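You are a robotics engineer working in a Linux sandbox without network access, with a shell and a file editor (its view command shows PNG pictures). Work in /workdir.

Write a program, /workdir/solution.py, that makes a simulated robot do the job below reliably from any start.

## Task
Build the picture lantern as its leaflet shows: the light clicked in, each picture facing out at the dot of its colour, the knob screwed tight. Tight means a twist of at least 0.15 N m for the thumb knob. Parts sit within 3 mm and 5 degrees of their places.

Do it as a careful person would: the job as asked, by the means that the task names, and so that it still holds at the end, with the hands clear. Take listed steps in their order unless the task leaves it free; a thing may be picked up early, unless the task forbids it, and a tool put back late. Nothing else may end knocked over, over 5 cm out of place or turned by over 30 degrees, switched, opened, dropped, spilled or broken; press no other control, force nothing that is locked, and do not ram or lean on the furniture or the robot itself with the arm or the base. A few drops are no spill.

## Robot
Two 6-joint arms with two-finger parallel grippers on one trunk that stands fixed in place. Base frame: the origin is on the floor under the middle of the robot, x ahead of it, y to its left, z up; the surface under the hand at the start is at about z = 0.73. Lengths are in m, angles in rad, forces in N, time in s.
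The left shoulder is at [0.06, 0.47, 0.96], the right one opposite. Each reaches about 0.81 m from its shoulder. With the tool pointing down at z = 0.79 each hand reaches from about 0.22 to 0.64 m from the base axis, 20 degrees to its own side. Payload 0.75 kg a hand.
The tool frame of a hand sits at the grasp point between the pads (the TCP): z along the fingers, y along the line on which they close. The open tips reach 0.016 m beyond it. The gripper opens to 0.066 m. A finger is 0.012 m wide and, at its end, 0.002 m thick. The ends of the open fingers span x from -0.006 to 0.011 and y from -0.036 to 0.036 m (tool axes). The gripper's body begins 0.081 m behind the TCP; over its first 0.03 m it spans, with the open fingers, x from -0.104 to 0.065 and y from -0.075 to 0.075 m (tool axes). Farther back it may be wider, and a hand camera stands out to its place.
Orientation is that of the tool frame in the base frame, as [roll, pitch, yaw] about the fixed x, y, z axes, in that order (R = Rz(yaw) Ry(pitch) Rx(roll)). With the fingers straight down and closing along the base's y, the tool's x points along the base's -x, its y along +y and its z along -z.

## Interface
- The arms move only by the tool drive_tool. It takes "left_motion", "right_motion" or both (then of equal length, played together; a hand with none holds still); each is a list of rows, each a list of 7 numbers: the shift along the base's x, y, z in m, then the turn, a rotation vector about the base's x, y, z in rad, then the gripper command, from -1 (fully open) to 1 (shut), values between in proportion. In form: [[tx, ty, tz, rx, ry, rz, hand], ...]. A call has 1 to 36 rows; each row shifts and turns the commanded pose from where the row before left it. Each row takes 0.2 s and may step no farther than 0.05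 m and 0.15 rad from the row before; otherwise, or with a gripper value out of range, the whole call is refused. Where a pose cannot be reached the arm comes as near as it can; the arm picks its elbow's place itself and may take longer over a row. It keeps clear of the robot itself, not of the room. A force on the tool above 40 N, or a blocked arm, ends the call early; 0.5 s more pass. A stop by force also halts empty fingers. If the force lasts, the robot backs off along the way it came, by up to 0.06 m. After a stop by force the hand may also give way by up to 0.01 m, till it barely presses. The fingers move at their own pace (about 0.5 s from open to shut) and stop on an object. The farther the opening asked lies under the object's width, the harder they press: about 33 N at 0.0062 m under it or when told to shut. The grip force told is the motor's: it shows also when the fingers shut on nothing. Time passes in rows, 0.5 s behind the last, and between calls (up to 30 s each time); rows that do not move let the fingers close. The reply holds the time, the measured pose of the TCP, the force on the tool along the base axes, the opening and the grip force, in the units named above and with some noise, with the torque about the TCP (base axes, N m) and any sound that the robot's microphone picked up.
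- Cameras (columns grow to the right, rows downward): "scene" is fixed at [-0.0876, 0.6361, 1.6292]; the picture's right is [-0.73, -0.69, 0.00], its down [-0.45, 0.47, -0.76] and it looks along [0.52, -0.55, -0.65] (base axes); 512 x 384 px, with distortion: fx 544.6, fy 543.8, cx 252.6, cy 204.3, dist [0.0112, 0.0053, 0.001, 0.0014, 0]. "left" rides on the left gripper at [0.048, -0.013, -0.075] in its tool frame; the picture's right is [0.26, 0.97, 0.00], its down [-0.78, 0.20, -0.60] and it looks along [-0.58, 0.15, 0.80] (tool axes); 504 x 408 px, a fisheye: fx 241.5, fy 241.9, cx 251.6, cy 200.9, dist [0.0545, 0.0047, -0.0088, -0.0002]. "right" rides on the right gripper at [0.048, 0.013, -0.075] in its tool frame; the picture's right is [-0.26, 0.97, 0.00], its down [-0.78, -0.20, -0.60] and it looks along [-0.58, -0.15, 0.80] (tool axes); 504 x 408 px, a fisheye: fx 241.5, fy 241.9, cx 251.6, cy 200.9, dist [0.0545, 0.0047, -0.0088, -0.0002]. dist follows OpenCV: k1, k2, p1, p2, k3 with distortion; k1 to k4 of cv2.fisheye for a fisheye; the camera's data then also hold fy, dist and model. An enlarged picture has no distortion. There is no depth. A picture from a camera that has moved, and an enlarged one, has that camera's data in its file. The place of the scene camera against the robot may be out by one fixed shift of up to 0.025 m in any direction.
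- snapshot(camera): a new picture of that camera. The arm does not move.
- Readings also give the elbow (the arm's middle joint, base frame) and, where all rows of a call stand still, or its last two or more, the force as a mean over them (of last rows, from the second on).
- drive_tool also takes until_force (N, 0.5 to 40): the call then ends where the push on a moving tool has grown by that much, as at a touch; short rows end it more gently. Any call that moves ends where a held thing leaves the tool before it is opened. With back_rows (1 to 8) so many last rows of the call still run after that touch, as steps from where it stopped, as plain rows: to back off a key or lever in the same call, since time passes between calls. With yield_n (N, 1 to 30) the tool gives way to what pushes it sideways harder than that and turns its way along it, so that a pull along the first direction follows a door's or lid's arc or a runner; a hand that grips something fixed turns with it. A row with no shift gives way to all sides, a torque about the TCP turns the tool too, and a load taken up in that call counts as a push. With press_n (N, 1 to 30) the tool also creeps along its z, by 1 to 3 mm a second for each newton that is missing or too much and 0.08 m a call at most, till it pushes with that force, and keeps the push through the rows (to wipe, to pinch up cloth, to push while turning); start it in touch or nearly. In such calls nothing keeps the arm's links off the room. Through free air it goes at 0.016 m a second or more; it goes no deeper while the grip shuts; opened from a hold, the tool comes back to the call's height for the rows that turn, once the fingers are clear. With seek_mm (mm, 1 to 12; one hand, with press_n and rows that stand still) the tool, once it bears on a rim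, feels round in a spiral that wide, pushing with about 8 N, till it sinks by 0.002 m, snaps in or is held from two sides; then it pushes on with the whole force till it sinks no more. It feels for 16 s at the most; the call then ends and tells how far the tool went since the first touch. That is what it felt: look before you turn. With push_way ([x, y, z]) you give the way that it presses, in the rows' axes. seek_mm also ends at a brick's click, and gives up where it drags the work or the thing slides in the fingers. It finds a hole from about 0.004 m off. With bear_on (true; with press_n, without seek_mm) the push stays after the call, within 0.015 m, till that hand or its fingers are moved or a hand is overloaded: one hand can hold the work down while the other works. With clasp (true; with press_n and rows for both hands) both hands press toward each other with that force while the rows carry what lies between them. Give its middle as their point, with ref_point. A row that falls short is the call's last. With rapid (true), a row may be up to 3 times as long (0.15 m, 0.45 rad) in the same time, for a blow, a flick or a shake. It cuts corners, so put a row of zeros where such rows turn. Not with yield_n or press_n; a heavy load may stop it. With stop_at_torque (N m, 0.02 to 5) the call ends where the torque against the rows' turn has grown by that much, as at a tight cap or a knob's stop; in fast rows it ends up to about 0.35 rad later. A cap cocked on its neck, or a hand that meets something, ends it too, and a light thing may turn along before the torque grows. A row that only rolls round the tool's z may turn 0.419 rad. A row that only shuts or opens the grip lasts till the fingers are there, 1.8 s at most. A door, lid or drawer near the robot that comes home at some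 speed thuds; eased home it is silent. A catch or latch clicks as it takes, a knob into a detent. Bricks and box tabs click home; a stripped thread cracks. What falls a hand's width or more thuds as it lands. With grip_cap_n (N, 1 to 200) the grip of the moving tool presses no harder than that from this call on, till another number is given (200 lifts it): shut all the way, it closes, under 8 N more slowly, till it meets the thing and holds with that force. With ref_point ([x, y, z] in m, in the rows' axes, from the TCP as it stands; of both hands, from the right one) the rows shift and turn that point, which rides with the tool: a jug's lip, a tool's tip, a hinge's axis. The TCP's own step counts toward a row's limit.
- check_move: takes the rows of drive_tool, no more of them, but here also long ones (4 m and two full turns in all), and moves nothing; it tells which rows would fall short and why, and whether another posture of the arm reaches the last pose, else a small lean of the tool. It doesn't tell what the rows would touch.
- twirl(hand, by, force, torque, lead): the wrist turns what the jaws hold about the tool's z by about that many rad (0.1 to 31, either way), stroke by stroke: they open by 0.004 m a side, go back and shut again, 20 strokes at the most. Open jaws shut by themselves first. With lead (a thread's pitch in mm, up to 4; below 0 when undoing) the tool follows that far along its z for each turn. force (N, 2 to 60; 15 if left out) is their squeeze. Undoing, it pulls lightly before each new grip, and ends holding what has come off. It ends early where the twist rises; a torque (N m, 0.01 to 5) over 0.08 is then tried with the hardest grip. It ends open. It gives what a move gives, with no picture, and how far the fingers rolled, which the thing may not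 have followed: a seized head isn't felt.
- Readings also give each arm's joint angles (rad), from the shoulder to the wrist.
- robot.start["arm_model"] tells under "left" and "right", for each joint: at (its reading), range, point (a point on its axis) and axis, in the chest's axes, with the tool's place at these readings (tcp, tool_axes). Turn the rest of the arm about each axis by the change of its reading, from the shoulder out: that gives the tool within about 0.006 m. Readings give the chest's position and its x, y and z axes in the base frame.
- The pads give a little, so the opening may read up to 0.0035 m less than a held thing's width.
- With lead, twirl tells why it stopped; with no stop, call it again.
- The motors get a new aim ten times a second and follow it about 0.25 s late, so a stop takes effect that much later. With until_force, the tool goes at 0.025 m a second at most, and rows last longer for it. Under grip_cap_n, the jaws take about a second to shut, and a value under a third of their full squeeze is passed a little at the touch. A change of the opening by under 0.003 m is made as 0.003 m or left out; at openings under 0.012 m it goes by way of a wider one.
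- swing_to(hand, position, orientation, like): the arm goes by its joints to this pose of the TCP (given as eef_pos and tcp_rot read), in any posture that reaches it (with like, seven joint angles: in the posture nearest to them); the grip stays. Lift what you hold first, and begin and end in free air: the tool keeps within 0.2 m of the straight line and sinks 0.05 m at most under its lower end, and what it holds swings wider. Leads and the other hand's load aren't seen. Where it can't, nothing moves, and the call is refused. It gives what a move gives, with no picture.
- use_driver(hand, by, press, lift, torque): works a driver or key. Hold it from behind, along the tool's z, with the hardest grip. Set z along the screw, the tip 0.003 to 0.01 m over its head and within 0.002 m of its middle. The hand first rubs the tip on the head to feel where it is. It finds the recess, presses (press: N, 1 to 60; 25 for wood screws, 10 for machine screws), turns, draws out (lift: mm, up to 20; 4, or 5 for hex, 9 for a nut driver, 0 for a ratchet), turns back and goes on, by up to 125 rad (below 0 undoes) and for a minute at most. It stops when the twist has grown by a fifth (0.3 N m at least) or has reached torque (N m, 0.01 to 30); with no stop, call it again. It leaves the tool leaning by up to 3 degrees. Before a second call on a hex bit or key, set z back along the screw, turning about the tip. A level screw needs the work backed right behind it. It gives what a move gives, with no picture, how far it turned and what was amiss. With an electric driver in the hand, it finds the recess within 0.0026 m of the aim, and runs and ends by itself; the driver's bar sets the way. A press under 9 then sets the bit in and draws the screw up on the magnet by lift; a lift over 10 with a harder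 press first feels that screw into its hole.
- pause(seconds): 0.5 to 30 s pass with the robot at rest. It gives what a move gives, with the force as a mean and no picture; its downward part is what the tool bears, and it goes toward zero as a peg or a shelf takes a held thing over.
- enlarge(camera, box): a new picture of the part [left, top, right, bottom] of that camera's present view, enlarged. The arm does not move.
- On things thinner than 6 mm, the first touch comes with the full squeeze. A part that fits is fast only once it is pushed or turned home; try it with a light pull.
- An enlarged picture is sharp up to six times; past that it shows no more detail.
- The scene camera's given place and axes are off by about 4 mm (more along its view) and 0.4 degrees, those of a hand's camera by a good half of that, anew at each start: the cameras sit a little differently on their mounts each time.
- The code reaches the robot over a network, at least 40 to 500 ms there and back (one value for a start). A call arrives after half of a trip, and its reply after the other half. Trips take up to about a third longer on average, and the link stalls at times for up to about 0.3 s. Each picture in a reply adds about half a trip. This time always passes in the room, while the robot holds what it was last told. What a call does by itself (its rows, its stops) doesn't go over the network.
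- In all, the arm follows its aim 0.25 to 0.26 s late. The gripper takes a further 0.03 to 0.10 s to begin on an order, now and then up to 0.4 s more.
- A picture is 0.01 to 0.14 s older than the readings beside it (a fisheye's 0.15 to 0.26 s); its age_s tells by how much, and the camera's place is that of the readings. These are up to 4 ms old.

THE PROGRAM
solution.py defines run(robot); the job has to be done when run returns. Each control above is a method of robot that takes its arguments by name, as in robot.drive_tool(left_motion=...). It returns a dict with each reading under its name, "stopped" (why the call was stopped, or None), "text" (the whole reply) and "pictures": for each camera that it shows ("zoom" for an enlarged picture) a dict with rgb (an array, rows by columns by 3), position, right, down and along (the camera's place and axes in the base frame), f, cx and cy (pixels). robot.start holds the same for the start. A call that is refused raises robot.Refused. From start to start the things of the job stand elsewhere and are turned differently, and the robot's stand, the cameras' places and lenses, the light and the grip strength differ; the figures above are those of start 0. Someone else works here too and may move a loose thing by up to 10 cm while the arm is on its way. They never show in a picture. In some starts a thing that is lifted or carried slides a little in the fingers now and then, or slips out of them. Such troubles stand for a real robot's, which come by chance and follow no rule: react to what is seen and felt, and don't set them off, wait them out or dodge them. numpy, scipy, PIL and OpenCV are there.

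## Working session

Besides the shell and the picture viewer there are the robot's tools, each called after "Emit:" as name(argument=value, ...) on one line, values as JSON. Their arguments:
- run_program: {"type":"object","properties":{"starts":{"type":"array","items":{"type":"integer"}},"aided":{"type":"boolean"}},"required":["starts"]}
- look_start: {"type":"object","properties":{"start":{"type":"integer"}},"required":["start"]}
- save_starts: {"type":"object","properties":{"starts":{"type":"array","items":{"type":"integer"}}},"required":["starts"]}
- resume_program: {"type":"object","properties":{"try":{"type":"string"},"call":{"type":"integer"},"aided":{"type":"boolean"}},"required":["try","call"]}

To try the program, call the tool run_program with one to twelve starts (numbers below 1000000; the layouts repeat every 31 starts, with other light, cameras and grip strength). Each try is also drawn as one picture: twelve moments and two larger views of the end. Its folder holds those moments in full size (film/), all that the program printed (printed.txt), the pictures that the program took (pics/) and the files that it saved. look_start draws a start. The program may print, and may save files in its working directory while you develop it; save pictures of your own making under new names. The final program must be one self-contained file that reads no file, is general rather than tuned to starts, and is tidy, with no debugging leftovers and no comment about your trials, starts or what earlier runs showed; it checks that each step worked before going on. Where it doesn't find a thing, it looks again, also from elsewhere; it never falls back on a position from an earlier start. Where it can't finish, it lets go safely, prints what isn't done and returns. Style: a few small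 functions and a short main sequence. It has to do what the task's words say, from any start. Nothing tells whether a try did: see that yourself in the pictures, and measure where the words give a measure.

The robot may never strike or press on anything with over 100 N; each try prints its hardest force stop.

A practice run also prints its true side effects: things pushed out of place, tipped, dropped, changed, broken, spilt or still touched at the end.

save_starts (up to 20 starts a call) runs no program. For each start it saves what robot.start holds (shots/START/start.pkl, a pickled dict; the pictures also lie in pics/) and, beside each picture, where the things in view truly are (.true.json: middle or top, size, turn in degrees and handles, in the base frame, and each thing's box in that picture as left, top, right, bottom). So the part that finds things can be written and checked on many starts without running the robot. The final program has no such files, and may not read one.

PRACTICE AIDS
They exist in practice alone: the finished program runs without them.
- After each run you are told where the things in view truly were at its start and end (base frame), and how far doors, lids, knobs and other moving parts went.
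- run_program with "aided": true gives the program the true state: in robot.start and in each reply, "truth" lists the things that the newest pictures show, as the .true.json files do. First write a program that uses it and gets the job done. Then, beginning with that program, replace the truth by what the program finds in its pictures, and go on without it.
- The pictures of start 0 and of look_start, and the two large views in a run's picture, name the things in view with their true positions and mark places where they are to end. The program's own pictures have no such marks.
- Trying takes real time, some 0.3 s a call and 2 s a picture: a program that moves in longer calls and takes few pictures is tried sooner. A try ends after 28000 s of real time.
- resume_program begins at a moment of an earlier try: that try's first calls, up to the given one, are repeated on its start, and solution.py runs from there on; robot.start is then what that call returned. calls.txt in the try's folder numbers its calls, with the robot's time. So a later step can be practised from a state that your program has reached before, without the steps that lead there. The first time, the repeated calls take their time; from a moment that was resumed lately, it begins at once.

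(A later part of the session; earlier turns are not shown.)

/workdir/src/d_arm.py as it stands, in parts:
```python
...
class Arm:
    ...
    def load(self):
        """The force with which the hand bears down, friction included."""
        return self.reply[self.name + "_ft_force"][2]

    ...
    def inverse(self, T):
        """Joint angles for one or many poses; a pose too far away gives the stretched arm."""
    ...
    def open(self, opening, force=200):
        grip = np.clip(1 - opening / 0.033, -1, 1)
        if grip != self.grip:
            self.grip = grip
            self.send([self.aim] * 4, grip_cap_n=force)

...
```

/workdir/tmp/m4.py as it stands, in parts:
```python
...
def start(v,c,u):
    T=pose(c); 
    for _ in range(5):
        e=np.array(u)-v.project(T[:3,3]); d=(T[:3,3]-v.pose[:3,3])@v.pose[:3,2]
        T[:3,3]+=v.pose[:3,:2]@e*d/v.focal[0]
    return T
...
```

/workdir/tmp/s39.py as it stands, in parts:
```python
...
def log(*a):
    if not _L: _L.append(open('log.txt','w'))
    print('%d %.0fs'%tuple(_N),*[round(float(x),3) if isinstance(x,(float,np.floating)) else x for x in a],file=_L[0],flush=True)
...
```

```bash
cd /workdir; cat src/b_shape2.py | sed -n 1,114p; cat src/g_skills.py
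```

```text
def lathe(*profile, crease=25 * DEG, spacing=1.5):
    """A convex turned solid from (radius, height) pairs."""
    return Shape(spacing).solid(*(circle(*ring) for ring in profile), crease=crease)


def base_shape():
    shape = Shape().solid(square(75, 0), square(75, 26)).mark(circle(22.4, 26))
    for socket, dot in zip(square(46, 0), circle(63, 0, sides=4)):
        shape.mark(square(6.3, 26, socket)).mark(circle(8.5, 26, dot, 12))
    return shape


def post_shape():
    shape = Shape().solid(square(6, 0), square(6, 12)).solid(square(5, 12), square(5, 101))
    for corner in square(5.45, 0):
        shape.solid(square(3.55, 12, corner), square(3.55, 96, corner), square(2.05, 101, corner), crease=8 * DEG)
    return shape.solid(*(circle(r, z, sides=12) for r, z in ((3, 101), (3, 105), (1.6, 108.7))), crease=35 * DEG)


def plate_shape():
    shape = Shape().solid(square(57, 0), square(57, 7)).solid(square(12, 7), square(12, 19), square(10, 22))
    for hole in square(46, 0):
        shape.mark(circle(3.7, 7, hole, 12))
    return shape.add(lathe((3.9, 22), (3.9, 48.8), (3, 50)))


def roof_shape():
    shape = Shape().solid(square(60, 0), square(60, 3), square(16, 22), crease=8 * DEG)
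    return shape.solid(square(16, 22), square(16, 34)).mark(circle(4.7, 34, sides=12))


def pad_shape(opening):
    """The outlines of the two finger pads, in the tool frame."""
    shape = Shape(1.0)
    corners = np.array([(9.85, -0.1, 16), (-0.3, -0.1, 15.1), (18.7, 2.9, -12.3), (-11, 2.9, -14.9),
                        (3.5, 1.7, -2.2), (6.6, 3.4, -18.2), (-2.5, 3.4, -18.9)]) * MM + opening / 2 * Y
    shape.corners = np.r_[corners, corners * [1, -1, 1]]
    for side, (a, b) in itertools.product((1, -1), ((0, 1), (0, 2), (1, 3), (4, 5), (4, 6))):
        shape.line(corners[a] * [1, side, 1], corners[b] * [1, side, 1], -side * Y, -side * Y)
    return shape


def add_body(shape):
    """The hand's rail, wrist and cameras, in the tool frame."""
    shape.solid(square((25, 75), -81), square((25, 75), -115)).solid(square((32, 36), -115), square((32, 36), -230))
    shape.solid(square((17, 24), -68, (48, 0)), square((17, 24), -108, (48, 0)))
    return shape.solid(square((15, 30), -108, (-92, 0)), square((45, 30), -162, (-75, 0)))


@functools.cache
def hand_shape(opening_mm, fingers_only=False):
    """The fingers and the body of a hand, in the tool frame."""
    shape = Shape(7, margin=1.0)
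    for side in (1, -1):
        shape.solid(*(square((wide, thick / 2), z, (at, side * (opening_mm + thick) / 2))
                      for z, at, wide, thick in ((16, 3.5, 6.5, 2.5), (-42, 6, 22, 21), (-81, 6, 22, 21))))
    return shape if fingers_only else add_body(shape)


def box(low, high):
    low, high = np.array(low), np.array(high)
    return Shape(10).solid(*(square((high - low)[:2] / 2, z, (high + low)[:2] / 2) for z in (low[2], high[2])))


SHAPES = {
    "base": base_shape(), "post": post_shape(), "plate": plate_shape(), "roof": roof_shape(),
    "light": lathe((22, 0), (22, 24)).add(lathe((16, 24), (16, 31), (14.5, 33), crease=60 * DEG)),
    "globe": lathe((19.5, 0), (19.5, 32.5), (16, 40), (7, 43), crease=60 * DEG).mark(circle(16.6, 0), -Z),
    "knob": lathe((13.8, 0), (13.8, 13), (10.6, 17), (5.5, 19), crease=60 * DEG).mark(circle(4, 0, sides=12), -Z),
    "panel": Shape().solid(square((1.5, 40.5), 0), square((1.5, 40.5), 88)),
    "rack": Shape(5).solid(square((110, 125), 0), square((110, 125), 17)),
    "tray": Shape(5, margin=-4).solid(square((110, 145), 0), square((110, 145), 17)),
    "body": add_body(Shape(7, margin=1.0)),
}


class Thing:
    """A shape with a pose, either in the room or on whatever carries it."""

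    def __init__(self, kind, T=np.eye(4), carrier=None, shape=None):
        self.kind, self.shape, self.local, self.carrier = kind, shape or SHAPES[kind], T, carrier

    @property
    def pose(self):
        return self.local if self.carrier is None else self.carrier.pose @ self.local

    @pose.setter
    def pose(self, T):
        self.local = T if self.carrier is None else inv(self.carrier.pose) @ T

    @property
    def middle(self):
        return carry(self.pose, self.shape.middle)

    @property
    def corners(self):
        return carry(self.pose, self.shape.corners)

    def attach(self, carrier):
        T, self.carrier = self.pose, carrier
        self.pose = T

    def hides(self, eye, points):
        back = inv(self.pose)
        return self.shape.hides(carry(back, eye), carry(back, points))

    def gap(self, shape, T):
        """About how far another shape at pose T stays from this thing."""
        M = inv(self.pose) @ T
        rough = self.shape.distance(carry(M, [shape.middle])) - shape.radius
        if rough > 0.045:
            return rough
        return min(self.shape.distance(carry(M, shape.points)), shape.distance(carry(inv(M), self.shape.points)))


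# ---------------------------------------------------------------- taking and placing

def jaw_opening(kind):
    return min(KINDS[kind].width + 24, 66)


def holds(arm, kind):
    """Whether the fingers have stopped at this kind's width."""
    return abs(arm.width / MM - 0.95 * KINDS[kind].width + 0.3) < 1.5 + 0.07 * KINDS[kind].width


def grips(kind, most_lean):
    """Tool poses in a thing's frame; the fingers close along its x or an axis that looks alike."""
    leans = np.radians([lean for lean in range(-170, 181, 10) if abs(lean) <= min(most_lean, KINDS[kind].lean)])
    poses = [pose(np.array(KINDS[kind].point) * MM, pointing(side * np.pi / 2, lean)) @ pose(-CONTACT)
             for side in ((1,) if KINDS[kind].turns > 4 else (1, -1)) for lean in leans]
    return np.concatenate([alike(kind, np.eye(4), 24) @ grip for grip in poses])


def strain(arm, T, height):
    """How awkward these tool poses are, with the ways up and back from them; endless where out of reach."""
    ease = np.min([arm.ease(near) for near in (T, raised(T, height), backed(T, 0.06))], 0)
    lean = np.pi - tilt(T)
    cost = lean ** 2 + 0.5 * lean + 4 * (0.3 - ease).clip(0) + 0.06 * np.abs(arm.inverse(T)[..., 5])
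    return np.where((ease > 0.03) & (lean < 62 * DEG), cost, np.inf)


def plan(bench, thing, goals, height=0.05, most_lean=180, via=()):
    """The easiest arm, grip and goal with which the thing can be taken and brought there, if there is any."""
    if KINDS[thing.kind].turns > 4:
        thing.pose = min(alike(thing.kind, thing.pose), key=lambda T: abs(T[2, 0]))
    options, goals, others = grips(thing.kind, most_lean), np.array(goals), bench.obstacles(thing)
    stations = [*goals, *via, thing.pose]
    costs = np.array([strain(arm, thing.pose @ options, 0.04) + strain(arm, goals[:, None] @ options, height) for arm in bench.arms])
    hand = hand_shape(round(jaw_opening(thing.kind)))
    fixed = [other for other in others if not (via and thing.carrier and thing.carrier in (other, other.carrier))]

    @functools.cache
    def free(station, grip):
        T, about = raised(stations[station] @ options[grip], 0.006), fixed if station < len(stations) - 1 else others
        return all(other.gap(hand, near) > bench.margin and other.gap(SHAPES["body"], near) > 0.01 + 2 * bench.margin
                   for near in (T, backed(T, 0.04)) for other in about)

    for index in np.argsort(costs, axis=None)[:np.isfinite(costs).sum()]:
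        arm, goal, grip = np.unravel_index(index, costs.shape)
        if all(free(station, grip) for station in (*range(len(goals), len(stations)), goal)):
            return bench.arms[arm], options[grip], goals[goal]


def refit(bench, arm, thing, span=0.012, doubt=(0.004, 0.04), turns=(0,)):
    """Correct the thing's pose from one close look."""
    view = arm.picture(np.concatenate([thing.corners + span * way for way in (X, -X, Y, -Y)]))
    for best in locate([view], thing, [thing.pose @ turned(turn * Z) for turn in turns], span, doubt, bench.things, 1 + len(turns))[:1]:
        note_fit("refit", [view], [best], [t for t in bench.things if t is not thing], between(thing.pose, best.pose) * 1e3)  # DEV
        if best.quality > 0.55:
            thing.pose = likest(thing.kind, best.pose, thing.pose)
            return
    if thing is not arm.held:
        raise Failure("the " + thing.kind + " isn't where it was")


def grasp(bench, arm, thing, grip):
    log("plan", thing.kind, arm.name, 180 - tilt(thing.pose @ grip) / DEG, "tilt", tilt(thing.pose) / DEG)  # DEV
    arm.open(jaw_opening(thing.kind) * MM)
    bench.travel(arm, backed(thing.pose @ grip, 0.06))
    for back in (0.06, 0.025):
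        arm.settle(backed(thing.pose @ grip, back), 0.003)
        refit(bench, arm, thing)
    arm.settle(backed(thing.pose @ grip, 0.008), 0.002)
    arm.settle(thing.pose @ grip, 0.0015)
    log("at grip", between(thing.pose @ grip, arm.pose) * 1e3)  # DEV
    arm.open(0)
    log("shut", arm.width * 1e3, arm.reply[arm.name + "_finger_force"], between(thing.pose @ grip, arm.pose) * 1e3)  # DEV
    if not holds(arm, thing.kind):
        raise Failure("the fingers missed the " + thing.kind)


def pick(bench, arm, thing, grip):
    grasp(bench, arm, thing, grip)
    thing.attach(arm)
    thing.local, arm.held, start = pose(-carry(thing.local @ grip, CONTACT)[1] * Y) @ thing.local, thing, arm.pose
    arm.slide(raised(start, 0.02), 0.005)
    arm.settle(raised(start, 0.11 if bench.base.gap(thing.shape, raised(thing.pose, -0.02)) < 0.004 else 0.04), 0.005)
    refit(bench, arm, thing, 0.006, (0.002, 0.04))


def let_go(arm, kind):
    if arm.held:
        arm.held.attach(None)
    arm.held = None
    arm.open(jaw_opening(kind) * MM)
    arm.slide(backed(arm.pose, 0.012), 0.006)
    arm.slide(backed(arm.pose, 0.04))


def put(bench, arm, goal):
    """Set the held thing down on the table."""
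    thing = arm.held
    bench.travel(arm, raised(goal, 0.035) @ inv(thing.local))
    refit(bench, arm, thing, 0.008, (0.002, 0.05))
    arm.settle(raised(goal, 0.01) @ inv(thing.local), 0.002)
    arm.slide(raised(goal, -0.003) @ inv(thing.local), 0.004, learn=False)
    arm.press(thing.middle, 2)
    log("put", between(goal, thing.pose) * 1e3)  # DEV
    let_go(arm, thing.kind)


def free_spots(bench, thing):
    """Places on the table, away from the workplace, those with the most room round them first."""
    places = np.array([[x, y, TABLE + 0.02] for x in np.arange(0.27, 0.46, 0.03) for y in np.arange(-0.42, 0.45, 0.04) if y < 0.13 or x < 0.32])
    others = [other for other in bench.things if other is not thing]

    def room(place):
        gaps = [other.shape.distance(carry(inv(other.pose), [place])) for other in others]
        return min(*gaps, norm((place - bench.reserved)[:, :2], axis=1).min() - 0.12, 0.08)

    return sorted((place for place in places if room(place) > 0.02), key=lambda place: 0.03 * norm(place - thing.middle) - room(place))


def rests(bench, thing):
    """Sets of like poses in which the thing can be left on the table: upright ones and lying ones."""
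    places, kind = free_spots(bench, thing), thing.kind
    upright = [resting(kind, place, 0, 0) for place in places if kind not in ("post", "panel")]
    lying = [resting(kind, place, np.pi / 2, bearing(bench.nearer(place).shoulder - place) + turn)
             for place in places[:8] for turn in (0, 1.57, -1.57, 0.8, -0.8, 2.3, -2.3) if 90 in KINDS[kind].tilts]
    return [[alike(kind, T, 12) for T in poses] for poses in (upright, lying)]


def set_aside(bench, thing, *wishes):
    """Move a thing to a free spot from which a plan with these wishes works; one that is upside down may have to lie on its side first."""
    (upright, lying), start = rests(bench, thing), thing.pose
    raising = [sum(map(list, upright[:3]), [])]
    stages = [(stop, wishes or raising) for stop in upright + lying] + [(stop, raising) for stop in lying if wishes and tilt(start) > 2]
    for stop, then in stages:
        thing.pose = stop[0]
        handy, thing.pose = plan(bench, thing, *then), start
        if choice := handy and plan(bench, thing, stop):
            arm, grip, goal = choice
            pick(bench, arm, thing, grip)
            put(bench, arm, goal)
            bench.inspect(thing)
            return
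    raise Failure("can't reach the " + thing.kind)


def haul(bench, body, part, stops):
    """Slide a body over the table through these poses, gripping a part of it, anew where need be."""
    local = inv(body.pose) @ part.pose
    for count in range(len(stops), 0, -1):
        via = [nudged(A, share * between(A, B)) @ local for A, B in zip([body.pose] + stops, stops[:count])
               for share in np.linspace(0, 1, int(norm(between(A, B)) / 0.015) + 2)]
        if choice := plan(bench, part, via[-1:], 0, via=via):
            break
    else:
        raise Failure("can't get hold of the " + body.kind)
    arm, grip, _ = choice
    grasp(bench, arm, part, grip)
    body.attach(arm)
    try:
        for T in stops[:count]:
            arm.slide(T @ inv(body.local), 0.008, learn=False)
        log("hauled", between(T, body.pose) * 1e3)  # DEV
    finally:
        body.attach(None)
        let_go(arm, part.kind)
    if stops[count:]:
        haul(bench, body, part, stops[count:])
```

```bash
cd /workdir; cat dev/util.py | head -80; cat > tools/mz.py <<'E'
import sys,numpy as np
np.set_printoptions(linewidth=200,suppress=True)
run,name,a,b=sys.argv[1:5]
D=np.array([[float(x) for x in l.split()[1:]] for l in open(f'/workdir/runs/{run}/moves.txt') if l.startswith(name)])
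f=lambda v,s=1e3:' '.join('%5.0f'%x for x in v*s)
for p,d in zip(D,D[1:]):
    if int(a)<=d[0]<=int(b): print(int(d[0]),'dq',f(d[7:13]-p[7:13]),'| E',f(d[1:7]-d[7:13]),'| F',f(d[13:16],1),'| w %.1f %.0f'%(d[19]*1e3,d[20]))
print(D[D[:,0]<=int(b)][-1,7:13].round(2))
E
python3 tools/mz.py 041_start8 right 1052 1081; sed -n 1074,1080p runs/041_start8/calls.txt | cut -c1-250
```

```text
import pickle,time,os
np.set_printoptions(precision=2,suppress=True,linewidth=200)
_L=[]; _N=[0,0.0]
def log(*a):
    if not _L: _L.append(open('log.txt','w'))
    print('%d %.0fs'%tuple(_N),*[round(float(x),3) if isinstance(x,(float,np.floating)) else x for x in a],file=_L[0],flush=True)
class Spy:
    def __init__(s,r): s.r=r; s.start=r.start; s.truth={}
    def __getattr__(s,n):
        if n.startswith('__') or n=='r': raise AttributeError(n)
        f=getattr(s.r,n)
        if n=='Refused': return f
        def g(**k):
            _N[0]+=1; out=f(**k); _N[1]=out.get('t',_N[1])
            if 'truth' in out and 'pictures' in out and out['pictures']: s.truth=out['truth']
            if out.get('stopped'): log('STOPPED',out['stopped'])
            return out
        return g
    def __getstate__(s): return {'start':None,'truth':{}}
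    def __setstate__(s,d): s.__dict__.update(d)
def note_picture(arm,v):
    v.n=_N[0]; os.makedirs('v',exist_ok=True)
    d={k:x for k,x in v.__dict__.items() if k not in('smooth','blockers','rgb','arm','fields')}
    d.update(png=cv2.imencode('.png',v.rgb[...,::-1].astype(np.uint8))[1],tool=v.blockers[0].pose,armname=arm.name,grey=arm.grey)
    pickle.dump(d,open('v/%04d.pkl'%v.n,'wb'))
_F=[0]
def note_fit(tag,views,things,others,*more):
    if more and more[-1] is False: return
    os.makedirs('o',exist_ok=True); ims=[]; _F[0]+=1
    for v in views:
        im=np.zeros((504,504,3),np.uint8); im[:v.rgb.shape[0]]=v.rgb[...,::-1]
        for t in things:
            for u in v.project(carry(t.pose,outline(v,t,others)[0])): cv2.circle(im,tuple(np.round(u).astype(int).tolist()),0,(0,0,255),-1)
        ims.append(im)
    name='o/%04d_%s_%s_%d'%(views[-1].n,tag,things[0].kind,_F[0])
    cv2.imwrite(name+'.png',np.hstack(ims))
    pickle.dump(dict(views=[(v.n,v.pose) for v in views],things=[(t.kind,t.pose) for t in things],others=[(t.kind,t.pose) for t in others if t not in things]),open(name+'.pkl','wb'))
    log(tag,[v.n for v in views],*['%s q%.2f at %s tilt %.1f yaw %.1f;'%(t.kind,getattr(t,'quality',0),(t.pose[:3,3]*1e3).round(1),tilt(t.pose)/DEG,bearing(t.pose[:3,0])/DEG) for t in things],*more)
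def note_travel(arm,goal):
    with open('droop.txt','a') as f: print(arm.name,_N[0],*arm.q.round(4),*arm.droop.round(4),*(between(goal,arm.pose)*1e3).round(1),file=f)
def note_move(arm):
    r=arm.reply; n=arm.name
    with open('moves.txt','a') as f: print(n,_N[0],*arm.inverse(arm.aim).round(5),*arm.inverse(arm.read).round(5),*r[n+'_ft_force'],*r[n+'_moment'],arm.width,r[n+'_finger_force'],file=f)
    for k in r:
        if 'sound' in k or 'hear' in k: log('SOUND',r[k])
class _P(pickle.Pickler):
    def persistent_id(s,o):
        if isinstance(o,type) and o.__name__ in('Arm','Thing','Shape','View','Bench','Lantern') : return 'c'+o.__name__
        if isinstance(o,Spy): return 'r'
        if isinstance(o,Shape):
            for k,v in SHAPES.items():
                if v is o: return 's'+k
class _U(pickle.Unpickler):
    def persistent_load(s,k): return s.robot if k=='r' else globals()[k[1:]] if k[0]=='c' else SHAPES[k[1:]]
def save(name,bench):
    for t in bench.things: t.__dict__.pop('views',None)
    for a in bench.arms: a.reply={k:v for k,v in a.reply.items() if k!='pictures'}; a.lens.fields={}
    _P(open('ck_%s.pkl'%name,'wb')).dump((_N[0],bench)); log('CHECKPOINT',name,_N[0])
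    with open('ck.txt','a') as f: print(name,_N[0],_N[1],file=f)
def restore(robot,f):
    u=_U(open(f,'rb')); u.robot=robot; _N[0],bench=u.load(); return bench
def steps(robot,todo):
    """todo: list of (name, function(bench)); resume: (run dir, name of the last step done)"""
    import traceback
    robot=Spy(robot); resume=None
    if robot.start['t']>1:
        import glob
        L=[(abs(float(l.split()[2])-robot.start['t']),-int(f.split('/')[3][:3]),f.split('/')[3],l.split()[0]) for f in glob.glob('/workdir/runs/*/ck.txt') for l in open(f)]
        resume=min(L)[2:]; print('resume',min(L))
    if resume:
        bench=restore(robot,'/workdir/runs/%s/ck_%s.pkl'%resume); todo=todo[[n for n,_ in todo].index(resume[1])+1:]
    else: bench=Bench(robot)
    for name,f in todo:
        try: f(bench)
        except Exception as e:
            log(traceback.format_exc()); print('FAILED in',name,repr(e)); return
        save(name,bench)
    print('done')
def named(bench,kind): return [t for t in bench.things if t.kind==kind]
1052 dq    -0   -12   125     1  -104    -3 | E    -2   -58    44     3   -32   -14 | F     5    10     0 | w 65.9 0
1053 dq    -0    -0    -0     0     1    -3 | E    -2   -58    44    -2   -37   -13 | F     2     5    -1 | w 65.9 0
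1054 dq     0     0    -1    -4     1     1 | E    -3   -58    45    -1   -42   -12 | F     0     2    -2 | w 65.9 0
1055 dq     0    -1    11    -1   -22     1 | E    -3   -57    44    -0   -35   -11 | F     3     8     0 | w 65.9 0
1056 dq    -0     7   -17     0    17    -1 | E    -3   -35    39    -0   -38    -9 | F    -4    -8    -2 | w 65.9 0
1057 dq    -0    -0     5     1    -8     3 | E    -2   -47    42     0   -31    -9 | F     4     7     1 | w 65.9 0
1058 dq     0    -0    -1     0     9    -0 | E    -3   -47    43     0   -40    -9 | F    -1    -2     0 | w 27.7 7
1059 dq    -1    -0    -0     2    -4     3 | E    -2   -48    48     0   -35    -9 | F     4     9     4 | w 27.7 6
1060 dq    -1   -15    32    -9   -64  2662 | E    -1   -32    15   -10    28  2520 | F     4     9     4 | w 27.8 6
1061 dq     3     0   -11   -20    56  2526 | E    -4   -33    26    10   -27    -6 | F    -3    -8     0 | w 27.7 6
1062 dq    -0     1    -8     1     9     4 | E    -4   -34    34     9   -36   -10 | F    -2    -6    -2 | w 65.8 0
1063 dq    -1    13  -119     4   108    11 | E    -9   -41    52    10   -45    -9 | F    -4    -8    -2 | w 65.8 0
1064 dq    -8     2    -0    34    -3 -4925 | E    -1   -43    53    -5   -43  -299 | F    -4    -9    -2 | w 65.8 0
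1065 dq    -0     2    -7    -2     9  -278 | E    -0   -46    59    -3   -52   -21 | F    -6   -10    -2 | w 65.8 0
1068 dq     2   -12   127     3  -115     4 | E     5   -64    54    -3   -41    -7 | F     6    10     0 | w 65.8 0
1069 dq     6    -2   -11    -9     4     4 | E     5   -34    35    -4   -36    -9 | F    -4    -8    -0 | w 65.8 0
1070 dq     1     6     9    -0    -9    -0 | E     4   -34    49    -5   -40   -10 | F    -1    -2     0 | w 65.8 0
1071 dq     1    -1     2    -7    -4     1 | E     4   -33    46    -2   -39   -12 | F     2     2     3 | w 65.8 0
1072 dq     0     1    -2     1     3     0 | E    -1   -47    40    -1   -40   -15 | F    -1    -3    -1 | w 65.8 0
1073 dq    -1    -1    -3     1    -5    -1 | E     0   -46    44    -3   -35   -13 | F     3     8     3 | w 27.4 4
1074 dq     1    -1    -1    -1     7     2 | E    -2   -45    39     1   -44   -16 | F    -4    -7    -3 | w 27.4 5
1075 dq    -4   -11    26    -2   -70  2646 | E     2   -34    13   -17    25  2520 | F     2     5     1 | w 27.4 4
1076 dq     5     1   -20   -26    61  2525 | E    -3   -35    33     9   -35    -5 | F    -3    -7    -3 | w 27.7 6
1077 dq     0    -0    -1     0    -4     3 | E    -3   -35    33     8   -31    -8 | F    -1    -1     0 | w 65.8 0
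1078 dq    -0     9  -113     6   115   -12 | E    -8   -35    41     9   -36   -16 | F    -4    -9    -2 | w 65.8 0
1079 dq    -6    -0    16    40   -39 -3585 | E    -2   -35    25    -5   -23   -15 | F    -2    -4    -1 | w 65.8 0
[ 1.11  0.76  0.79  0.09  1.56 -1.  ]
1074 1609.2 s drive_tool
1075 1620.6 s drive_tool
1076 1628.6 s drive_tool
1077 1630.2 s drive_tool
1078 1631.6 s drive_tool
1079 1637.6 s drive_tool
1080 1637.7 s snapshot
```

```bash
cd /workdir; cat > tools/sag.py <<'E'
import sys,glob,numpy as np
np.set_printoptions(linewidth=200,suppress=True,precision=1)
for run in sorted(glob.glob('runs/039_start*')+glob.glob('runs/041_start*')):
    try: ck=dict((l.split()[0],int(l.split()[1])) for l in open(run+'/ck.txt'))
    except: continue
    if 'roof' not in ck: continue
    L=[l.split() for l in open(run+'/moves.txt')]
    for name in('left','right'):
        D=np.array([[float(x) for x in l[1:]] for l in L if l[0]==name and int(l[1])>ck['roof']+40])
        if len(D)<40: continue
        # free rolls: pairs (before, after) with open fingers
        A=[];B=[]
        i=0
        while i<len(D)-2:
            if D[i+1,19]>.06 and D[i,19]>.06 and abs(D[i+1,12]-D[i,12])>.5:
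                j=i+1
                if abs(D[j,6]-D[j,12])>.1: j+=1
                e0=D[i,7:13]-D[i,1:7]; e1=D[j,7:13]-D[j,1:7]; a,b=D[i,12],D[j,12]
                if abs(D[j,8]-D[i,8])<.02: A.append([np.cos(b)-np.cos(a),np.sin(b)-np.sin(a)]); B.append(e1-e0)
                i=j
            else: i+=1
        if len(A)<3: continue
        A=np.array(A);B=np.array(B)*1e3
        c=np.linalg.lstsq(A,B,rcond=None)[0]
        print(run[5:],name,len(A),'q',D[len(D)//2,7:12].round(2).tolist(),'cos',c[0,1:5],'sin',c[1,1:5],'res',(B-A@c).std(0)[1:5])
E
python3 tools/sag.py
```

```text
039_start1 right 9 q [1.13, 0.76, 0.89, 0.01, 1.49] cos [ 3.2  2.9 -0.6  1.4] sin [-3.1 14.6 -0.7 -6.8] res [4.4 9.8 3.4 6.4]
039_start13 right 14 q [1.14, 0.78, 0.79, -0.02, 1.56] cos [ 0.4  7.  -7.1 -5.9] sin [-3.8  4.7 -1.1  1.8] res [ 8.8 18.1  8.9 16.1]
039_start19 right 8 q [1.15, 0.81, 0.8, 0.0, 1.51] cos [  1.3  18.8   8.  -12. ] sin [-0.4  8.6 -5.6 -2.6] res [ 9.2 12.4  4.8  9.6]
039_start2 right 9 q [1.15, 0.79, 0.84, -0.03, 1.5] cos [-1.   6.8  3.3 -2.8] sin [-6.1 19.2  0.9 -8.9] res [ 7.3 10.8  3.3  7.6]
039_start5 right 8 q [1.13, 0.77, 0.87, -0.02, 1.54] cos [-0.7  4.9 -5.6 -3.1] sin [ 1.2  4.7 -1.8  1.2] res [4.5 7.7 2.6 7. ]
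039_start6 right 12 q [1.15, 0.79, 0.84, -0.01, 1.49] cos [-0.6  3.4  2.2  0.4] sin [ -5.3  17.7   0.7 -10.3] res [7.6 7.  4.3 6.3]
039_start7 right 6 q [1.12, 0.81, 0.78, 0.0, 1.53] cos [-4.2  7.3  6.2 -6.3] sin [-9.7 11.1 -0.7 -8.4] res [ 7.  18.4  5.4 18.6]
041_start10 right 4 q [1.11, 0.8, 0.7, 0.03, 1.65] cos [ -6.5  11.5   2.5 -10.3] sin [-4.9 -2.1 -4.8  6.4] res [ 9.2 20.7  1.6 19.1]
041_start11 right 6 q [1.12, 0.82, 0.65, 0.03, 1.7] cos [  983.5 -1625.8   129.8  1188.1] sin [ 36.8 -68.9   5.9  52.8] res [6.1 3.5 3.1 4.8]
041_start12 right 9 q [1.15, 0.75, 0.91, -0.06, 1.5] cos [ -5.7  20.3   2.6 -11.3] sin [ 2.3 14.4 -3.5 -7.8] res [4.2 7.1 2.1 5.1]
041_start14 right 11 q [1.14, 0.79, 0.84, -0.02, 1.5] cos [ -4.6  18.7   6.8 -13.9] sin [-2.4 11.4 -0.1 -5.1] res [ 6.3 22.1  3.5 19.6]
041_start16 right 9 q [1.13, 0.79, 0.83, 0.02, 1.52] cos [ -6.3  13.7   3.9 -13. ] sin [-10.    9.6  -3.3  -2.8] res [10.5 27.5  3.6 21.7]
041_start18 left 9 q [-1.06, 0.55, 1.25, 0.0, 1.35] cos [ -2.7   3.7  -8.7 -12.7] sin [ 7.9 -5.2 -5.   7.1] res [7.2 5.4 2.5 4.2]
041_start3 right 4 q [1.16, 0.88, 0.67, -0.03, 1.77] cos [ 18.9 344.2  48.7  63.8] sin [  8.9 -39.7  20.   16.1] res [ 4.5 21.1  1.1 11.8]
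041_start4 right 8 q [1.14, 0.8, 0.82, -0.01, 1.53] cos [-0.6 -3.  -5.   5.2] sin [0.1 6.8 4.3 0.4] res [ 6.  12.5  3.8  6.8]
041_start8 right 8 q [1.12, 0.76, 0.86, 0.07, 1.51] cos [ -4.2  21.6   1.9 -16.6] sin [-4.2 10.8 -8.5 -7.6] res [8.9 9.2 2.6 5.7]
041_start9 right 8 q [1.1, 0.76, 0.88, 0.03, 1.55] cos [ 4.9 12.1 -0.6 -9.4] sin [ 7.4 -5.2 -1.7  7.7] res [5.9 5.7 2.6 5.9]
```

```bash
cd /workdir; cat > tools/sag.py <<'E'
import sys,glob,numpy as np
np.set_printoptions(linewidth=200,suppress=True,precision=1)
f=lambda v,s=1e3:' '.join('%4.0f'%x for x in v*s)
for run in sys.argv[1:]:
    run='runs/'+run
    ck=dict((l.split()[0],int(l.split()[1])) for l in open(run+'/ck.txt'))
    print(run,'stops',[l.split()[0] for l in open(run+'/log.txt') if 'STOPPED' in l or 'SHORT' in l],ck['roof'])
    L=[l.split() for l in open(run+'/moves.txt')]
    for name in('left','right'):
        D=np.array([[float(x) for x in l[1:]] for l in L if l[0]==name and int(l[1])>ck['roof']+40])
        if len(D)<40: continue
        i=0
        while i<len(D)-2:
            if D[i+1,19]>.06 and D[i,19]>.06 and abs(D[i+1,12]-D[i,12])>.5:
                j=i+1
                if abs(D[j,6]-D[j,12])>.1: j+=1
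                e0=D[i,7:13]-D[i,1:7]; e1=D[j,7:13]-D[j,1:7]; a,b=D[i,12],D[j,12]
                print(int(D[i,0]),'%4.1f %4.1f'%(a,b),'d(read-aim)',f((e1-e0)[:5]),'| read-aim',f(e1[:5]))
                i=j
            else: i+=1
E
python3 tools/sag.py 041_start8 041_start14 041_start4 039_start6
```

```text
runs/041_start8 stops [] 891
947  2.6 -2.6 d(read-aim)   -6  -17    2    6    8 | read-aim    1   45  -47    1   40
962  2.6 -2.6 d(read-aim)   -1   15  -28   11   18 | read-aim    1   44  -55    1   42
979  2.6 -2.6 d(read-aim)   -1   11  -19    7   11 | read-aim   -0   43  -52    0   41
1008  2.6 -2.6 d(read-aim)    0   21  -36    8   19 | read-aim    1   46  -58    3   41
1021  2.6 -2.6 d(read-aim)   -1    2   -1   10   -4 | read-aim    1   38  -45    3   37
1047  2.6 -2.6 d(read-aim)   -2   10  -16    9    7 | read-aim    1   43  -50    3   38
1063  2.6 -2.6 d(read-aim)   -9    4   -7   13    7 | read-aim    0   46  -59    3   52
1078  2.6 -1.0 d(read-aim)   -6   -0   16   14  -13 | read-aim    2   35  -25    5   23
1119 -0.5 -0.0 d(read-aim)   -1   -2    2    1   -3 | read-aim    4   45  -18    3    7
runs/041_start14 stops ['1277'] 999
1063  0.7 -1.9 d(read-aim)  -14   -0   -1    4   19 | read-aim  -12   18   -0   -7   11
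1065 -2.1  0.9 d(read-aim)   -1    7   28   18  -16 | read-aim  -10   12   25    8   -9
1068  1.2 -1.8 d(read-aim)    7    3  -24   -6   15 | read-aim   -2    3   -1   -6    5
1071 -2.1  1.0 d(read-aim)  -10   -6   26   11   -9 | read-aim   -8   14   25    6   -9
1117  2.6 -2.6 d(read-aim)   -2   -8   -2   -2   13 | read-aim    4   20   17   -3    4
1133  2.6 -2.6 d(read-aim)    0    1  -40    8   21 | read-aim    0   15    4    2    6
1156  2.6 -2.6 d(read-aim)   -0    6  -32   -2   19 | read-aim    0   16    4   -2    5
1173  2.6 -2.6 d(read-aim)    1    9  -42   -2   29 | read-aim   -1   16    0   -1   15
1208  2.6 -2.6 d(read-aim)   -3   13  -25    4   21 | read-aim    4   18    1   -0   16
1221  2.6 -2.6 d(read-aim)   -0   10  -13    5    3 | read-aim    1   16    6   -2    4
1237  2.6 -1.0 d(read-aim)   -1    3   -6    7    5 | read-aim    1   10   18    4    1
1266 -0.5 -2.6 d(read-aim)   -0   11  -23   -8   13 | read-aim   -0   14    7   -1    7
1279  2.4 -1.0 d(read-aim)    5  -11   57   12  -60 | read-aim    1    9   73    7  -51
runs/041_start4 stops [] 1006
1058  2.6 -2.6 d(read-aim)   -0  -10   18   -0   -3 | read-aim    5   25   27   -4   -8
1090  2.6 -2.6 d(read-aim)    0   -0   -4   -7   -8 | read-aim    2   18   32   -2  -21
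1121  2.6 -2.6 d(read-aim)    1   13   -9    1    5 | read-aim   -0   15   33    2  -14
1137  2.6 -2.6 d(read-aim)   -0   20  -19   -5    8 | read-aim    2   18   28   -1  -13
1156  2.6 -2.6 d(read-aim)    0   -0  -31   -4   15 | read-aim    2   22   18    1   -8
1174  2.6 -2.6 d(read-aim)    1    0   -5   -3   -7 | read-aim    1   14   35   -1  -22
1188  2.6 -1.0 d(read-aim)    0   -3  -12  -16    4 | read-aim    0   18   27   -8  -11
1226 -0.5 -2.6 d(read-aim)   -0   -1    2    3  -11 | read-aim    2   16   39   -0  -21
1242  2.6 -1.0 d(read-aim)   -0   -1  -18  -17    8 | read-aim    0   24   26   -9  -10
runs/039_start6 stops ['1156', '1198'] 920
968  2.6 -2.6 d(read-aim)   -3   -2  -19    5   10 | read-aim    4   36  -18    0   16
984  2.6 -2.6 d(read-aim)   -0   14  -13    3   10 | read-aim    1   32  -11   -0   16
999  2.6 -2.6 d(read-aim)   -0   16  -27   -2   24 | read-aim    0   29  -14   -4   17
1015  2.6 -2.6 d(read-aim)   -1   17  -26   -1   18 | read-aim    1   30  -18   -5   17
1044  2.6 -2.6 d(read-aim)   -1   14  -18    1    9 | read-aim    1   33  -19   -1   14
1060  2.6 -2.6 d(read-aim)   -1   -1  -33    4   17 | read-aim    2   40  -21   -5   14
1074  2.6 -1.0 d(read-aim)   -0    9  -15    3   11 | read-aim    1   33  -27    0   24
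1103 -0.5 -2.6 d(read-aim)   -0   -0  -11   -6    2 | read-aim    1   39   -4   -3    3
1115  2.6 -1.0 d(read-aim)   -0   -2  -15    3    9 | read-aim    1   27  -13    1   16
1143 -0.5 -2.6 d(read-aim)    3   -5    3   -5   -8 | read-aim   -4   43  -10   -3    8
1158  0.8 -1.0 d(read-aim)    2   -1  -19  -11    8 | read-aim    1   39  -12   -9   15
1186 -0.5 -2.6 d(read-aim)    1  -22   19    6  -23 | read-aim    5   29    9    2   -1
1200 -2.4 -1.0 d(read-aim)    0   -5   -1   -5    4 | read-aim    4   30    8   -6    2
```

```bash
cd /workdir; cat tools/ck.py; python3 - <<'E'
exec(open('tools/ck.py').read())
import glob
b=ck('041_start8','roof'); arm=b.arms[1] if b.arms[1].name=='right' else b.arms[0]
for f in sorted(glob.glob('runs/041_start8/v/*.pkl'))[-40:]:
    d=pickle.load(open(f,'rb'))
    if d['armname']=='right': print(f[-8:],np.round(d['angles'],2),((arm.inverse(d['read'])-d['angles'])*1e3).round(1))
s=pickle.load(open(glob.glob('shots/*/start.pkl')[0],'rb'))
m=s['arm_model']['right']; print({k:(np.round(v,4).tolist() if k in('tcp','tool_axes') else np.round(v[-3:],4).tolist()) for k,v in m.items()})
E
```

```text
import sys,os,types
os.makedirs('/workdir/tmp/w',exist_ok=True); os.chdir('/workdir/tmp/w')
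__name__='sol'; sys.modules['sol']=m=types.ModuleType('sol')
exec(open('/workdir/solution.py').read())
m.__dict__.update(globals())
def ck(run,name): return restore(None,'/workdir/runs/%s/ck_%s.pkl'%(run,name))Traceback (most recent call last):
  File "<stdin>", line 7, in <module>
IndexError: list index out of range
```

```bash
cd /workdir; python3 - <<'E'
exec(open('tools/ck.py').read())
import glob
b=ck('041_start8','roof'); arm=b.arms[1] if b.arms[1].name=='right' else b.arms[0]
for f in sorted(glob.glob('/workdir/runs/041_start8/v/*.pkl'))[-40:]:
    d=pickle.load(open(f,'rb'))
    if d['armname']=='right': print(f[-8:],np.round(d['angles'],2),((arm.inverse(d['read'])-d['angles'])*1e3).round(1))
s=pickle.load(open(glob.glob('/workdir/shots/*/start.pkl')[0],'rb'))
m=s['arm_model']['right']; print({k:(np.round(v,4).tolist() if k in('tcp','tool_axes') else np.round(v[-3:],4).tolist()) for k,v in m.items()})
E
```

```text
0895.pkl [ 0.31  0.34  2.05  1.    0.62 -1.78] [-1.5 -0.7  2.2  0.5 -0.  -1.2]
0898.pkl [ 0.78  0.36  1.84 -0.26  0.74  1.05] [-0.7 -2.1  2.8 -1.9  0.3  1.8]
0903.pkl [ 0.97  0.46  2.16 -1.51  0.55 -0.28] [-0.4 -2.8  4.4 -4.3 -0.9  6.3]
0906.pkl [ 0.91  0.56  2.09 -1.62  0.52 -0.21] [ 0.7 -1.7  1.6 -0.8  0.2  1.4]
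0915.pkl [ 0.87  0.52  2.08 -1.62  0.49 -0.27] [ 0.1 -1.6  3.2 -4.  -1.5  4.5]
0921.pkl [ 1.13  0.76  0.81  0.04  1.56 -0.1 ] [ 1.3 -4.1  7.1 -0.  -5.1  1.9]
0922.pkl [ 1.13  0.76  0.81  0.04  1.56 -0.1 ] [ 1.3 -4.1  7.1 -0.  -5.1  1.9]
0925.pkl [ 1.13  0.78  0.79  0.04  1.55 -0.1 ] [ 1.1 -1.7  3.4 -0.7 -1.   1.6]
0936.pkl [ 1.13  0.78  0.86  0.04  1.49 -0.1 ] [ 0.9 -1.9  2.1 -1.1  0.8  0.6]
0945.pkl [1.12 0.74 0.77 0.04 1.62 2.61] [ 1.  -2.4  2.   0.9  0.9  1.5]
0950.pkl [ 1.12  0.72  0.78  0.07  1.62 -2.59] [-1.8 -0.9  3.1  2.6 -0.8  0.6]
0965.pkl [ 1.12  0.78  0.73  0.07  1.63 -2.59] [ 0.2 -2.2  4.3  1.5 -1.7  0.9]
0982.pkl [ 1.12  0.78  0.73  0.07  1.62 -2.6 ] [-0.3 -3.3  4.1  1.2 -1.5 -0.6]
1011.pkl [ 1.12  0.78  0.74  0.07  1.61 -2.58] [ 1.  -3.   3.7  0.3 -0.4 -0.2]
1024.pkl [ 1.12  0.77  0.75  0.07  1.61 -2.58] [ 0.4 -3.   4.3  0.  -1.8  0.6]
1050.pkl [ 1.12  0.78  0.74  0.07  1.61 -2.58] [-0.3 -3.4  6.   0.  -2.2  0.1]
1066.pkl [ 1.11  0.77  0.75  0.08  1.61 -2.58] [ 0.7 -0.6  1.8  0.3  1.6 -0.2]
1080.pkl [ 1.11  0.77  0.78  0.09  1.56 -1.  ] [ 0.2 -4.   6.2  0.3 -1.6  1.2]
1121.pkl [ 1.08  0.76  0.77  0.12  1.56 -0.  ] [ 0.2 -3.9  5.6  0.5 -2.2  1.9]
1124.pkl [1.08 0.76 0.77 0.12 1.57 0.01] [-0.1 -3.4  4.4  1.  -1.8  1.6]
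1138.pkl [1.08 0.77 0.74 0.12 1.58 0.  ] [ 0.5 -3.   6.3 -0.6 -5.1  1.5]Traceback (most recent call last):
  File "<stdin>", line 8, in <module>
    return _wrapfunc(a, 'round', decimals=decimals, out=out)
    return _wrapit(obj, method, *args, **kwds)
    result = getattr(arr, method)(*args, **kwds)
numpy._core._exceptions._UFuncOutputCastingError: Cannot cast ufunc 'multiply' output from dtype('float64') to dtype('bool') with casting rule 'same_kind'
```

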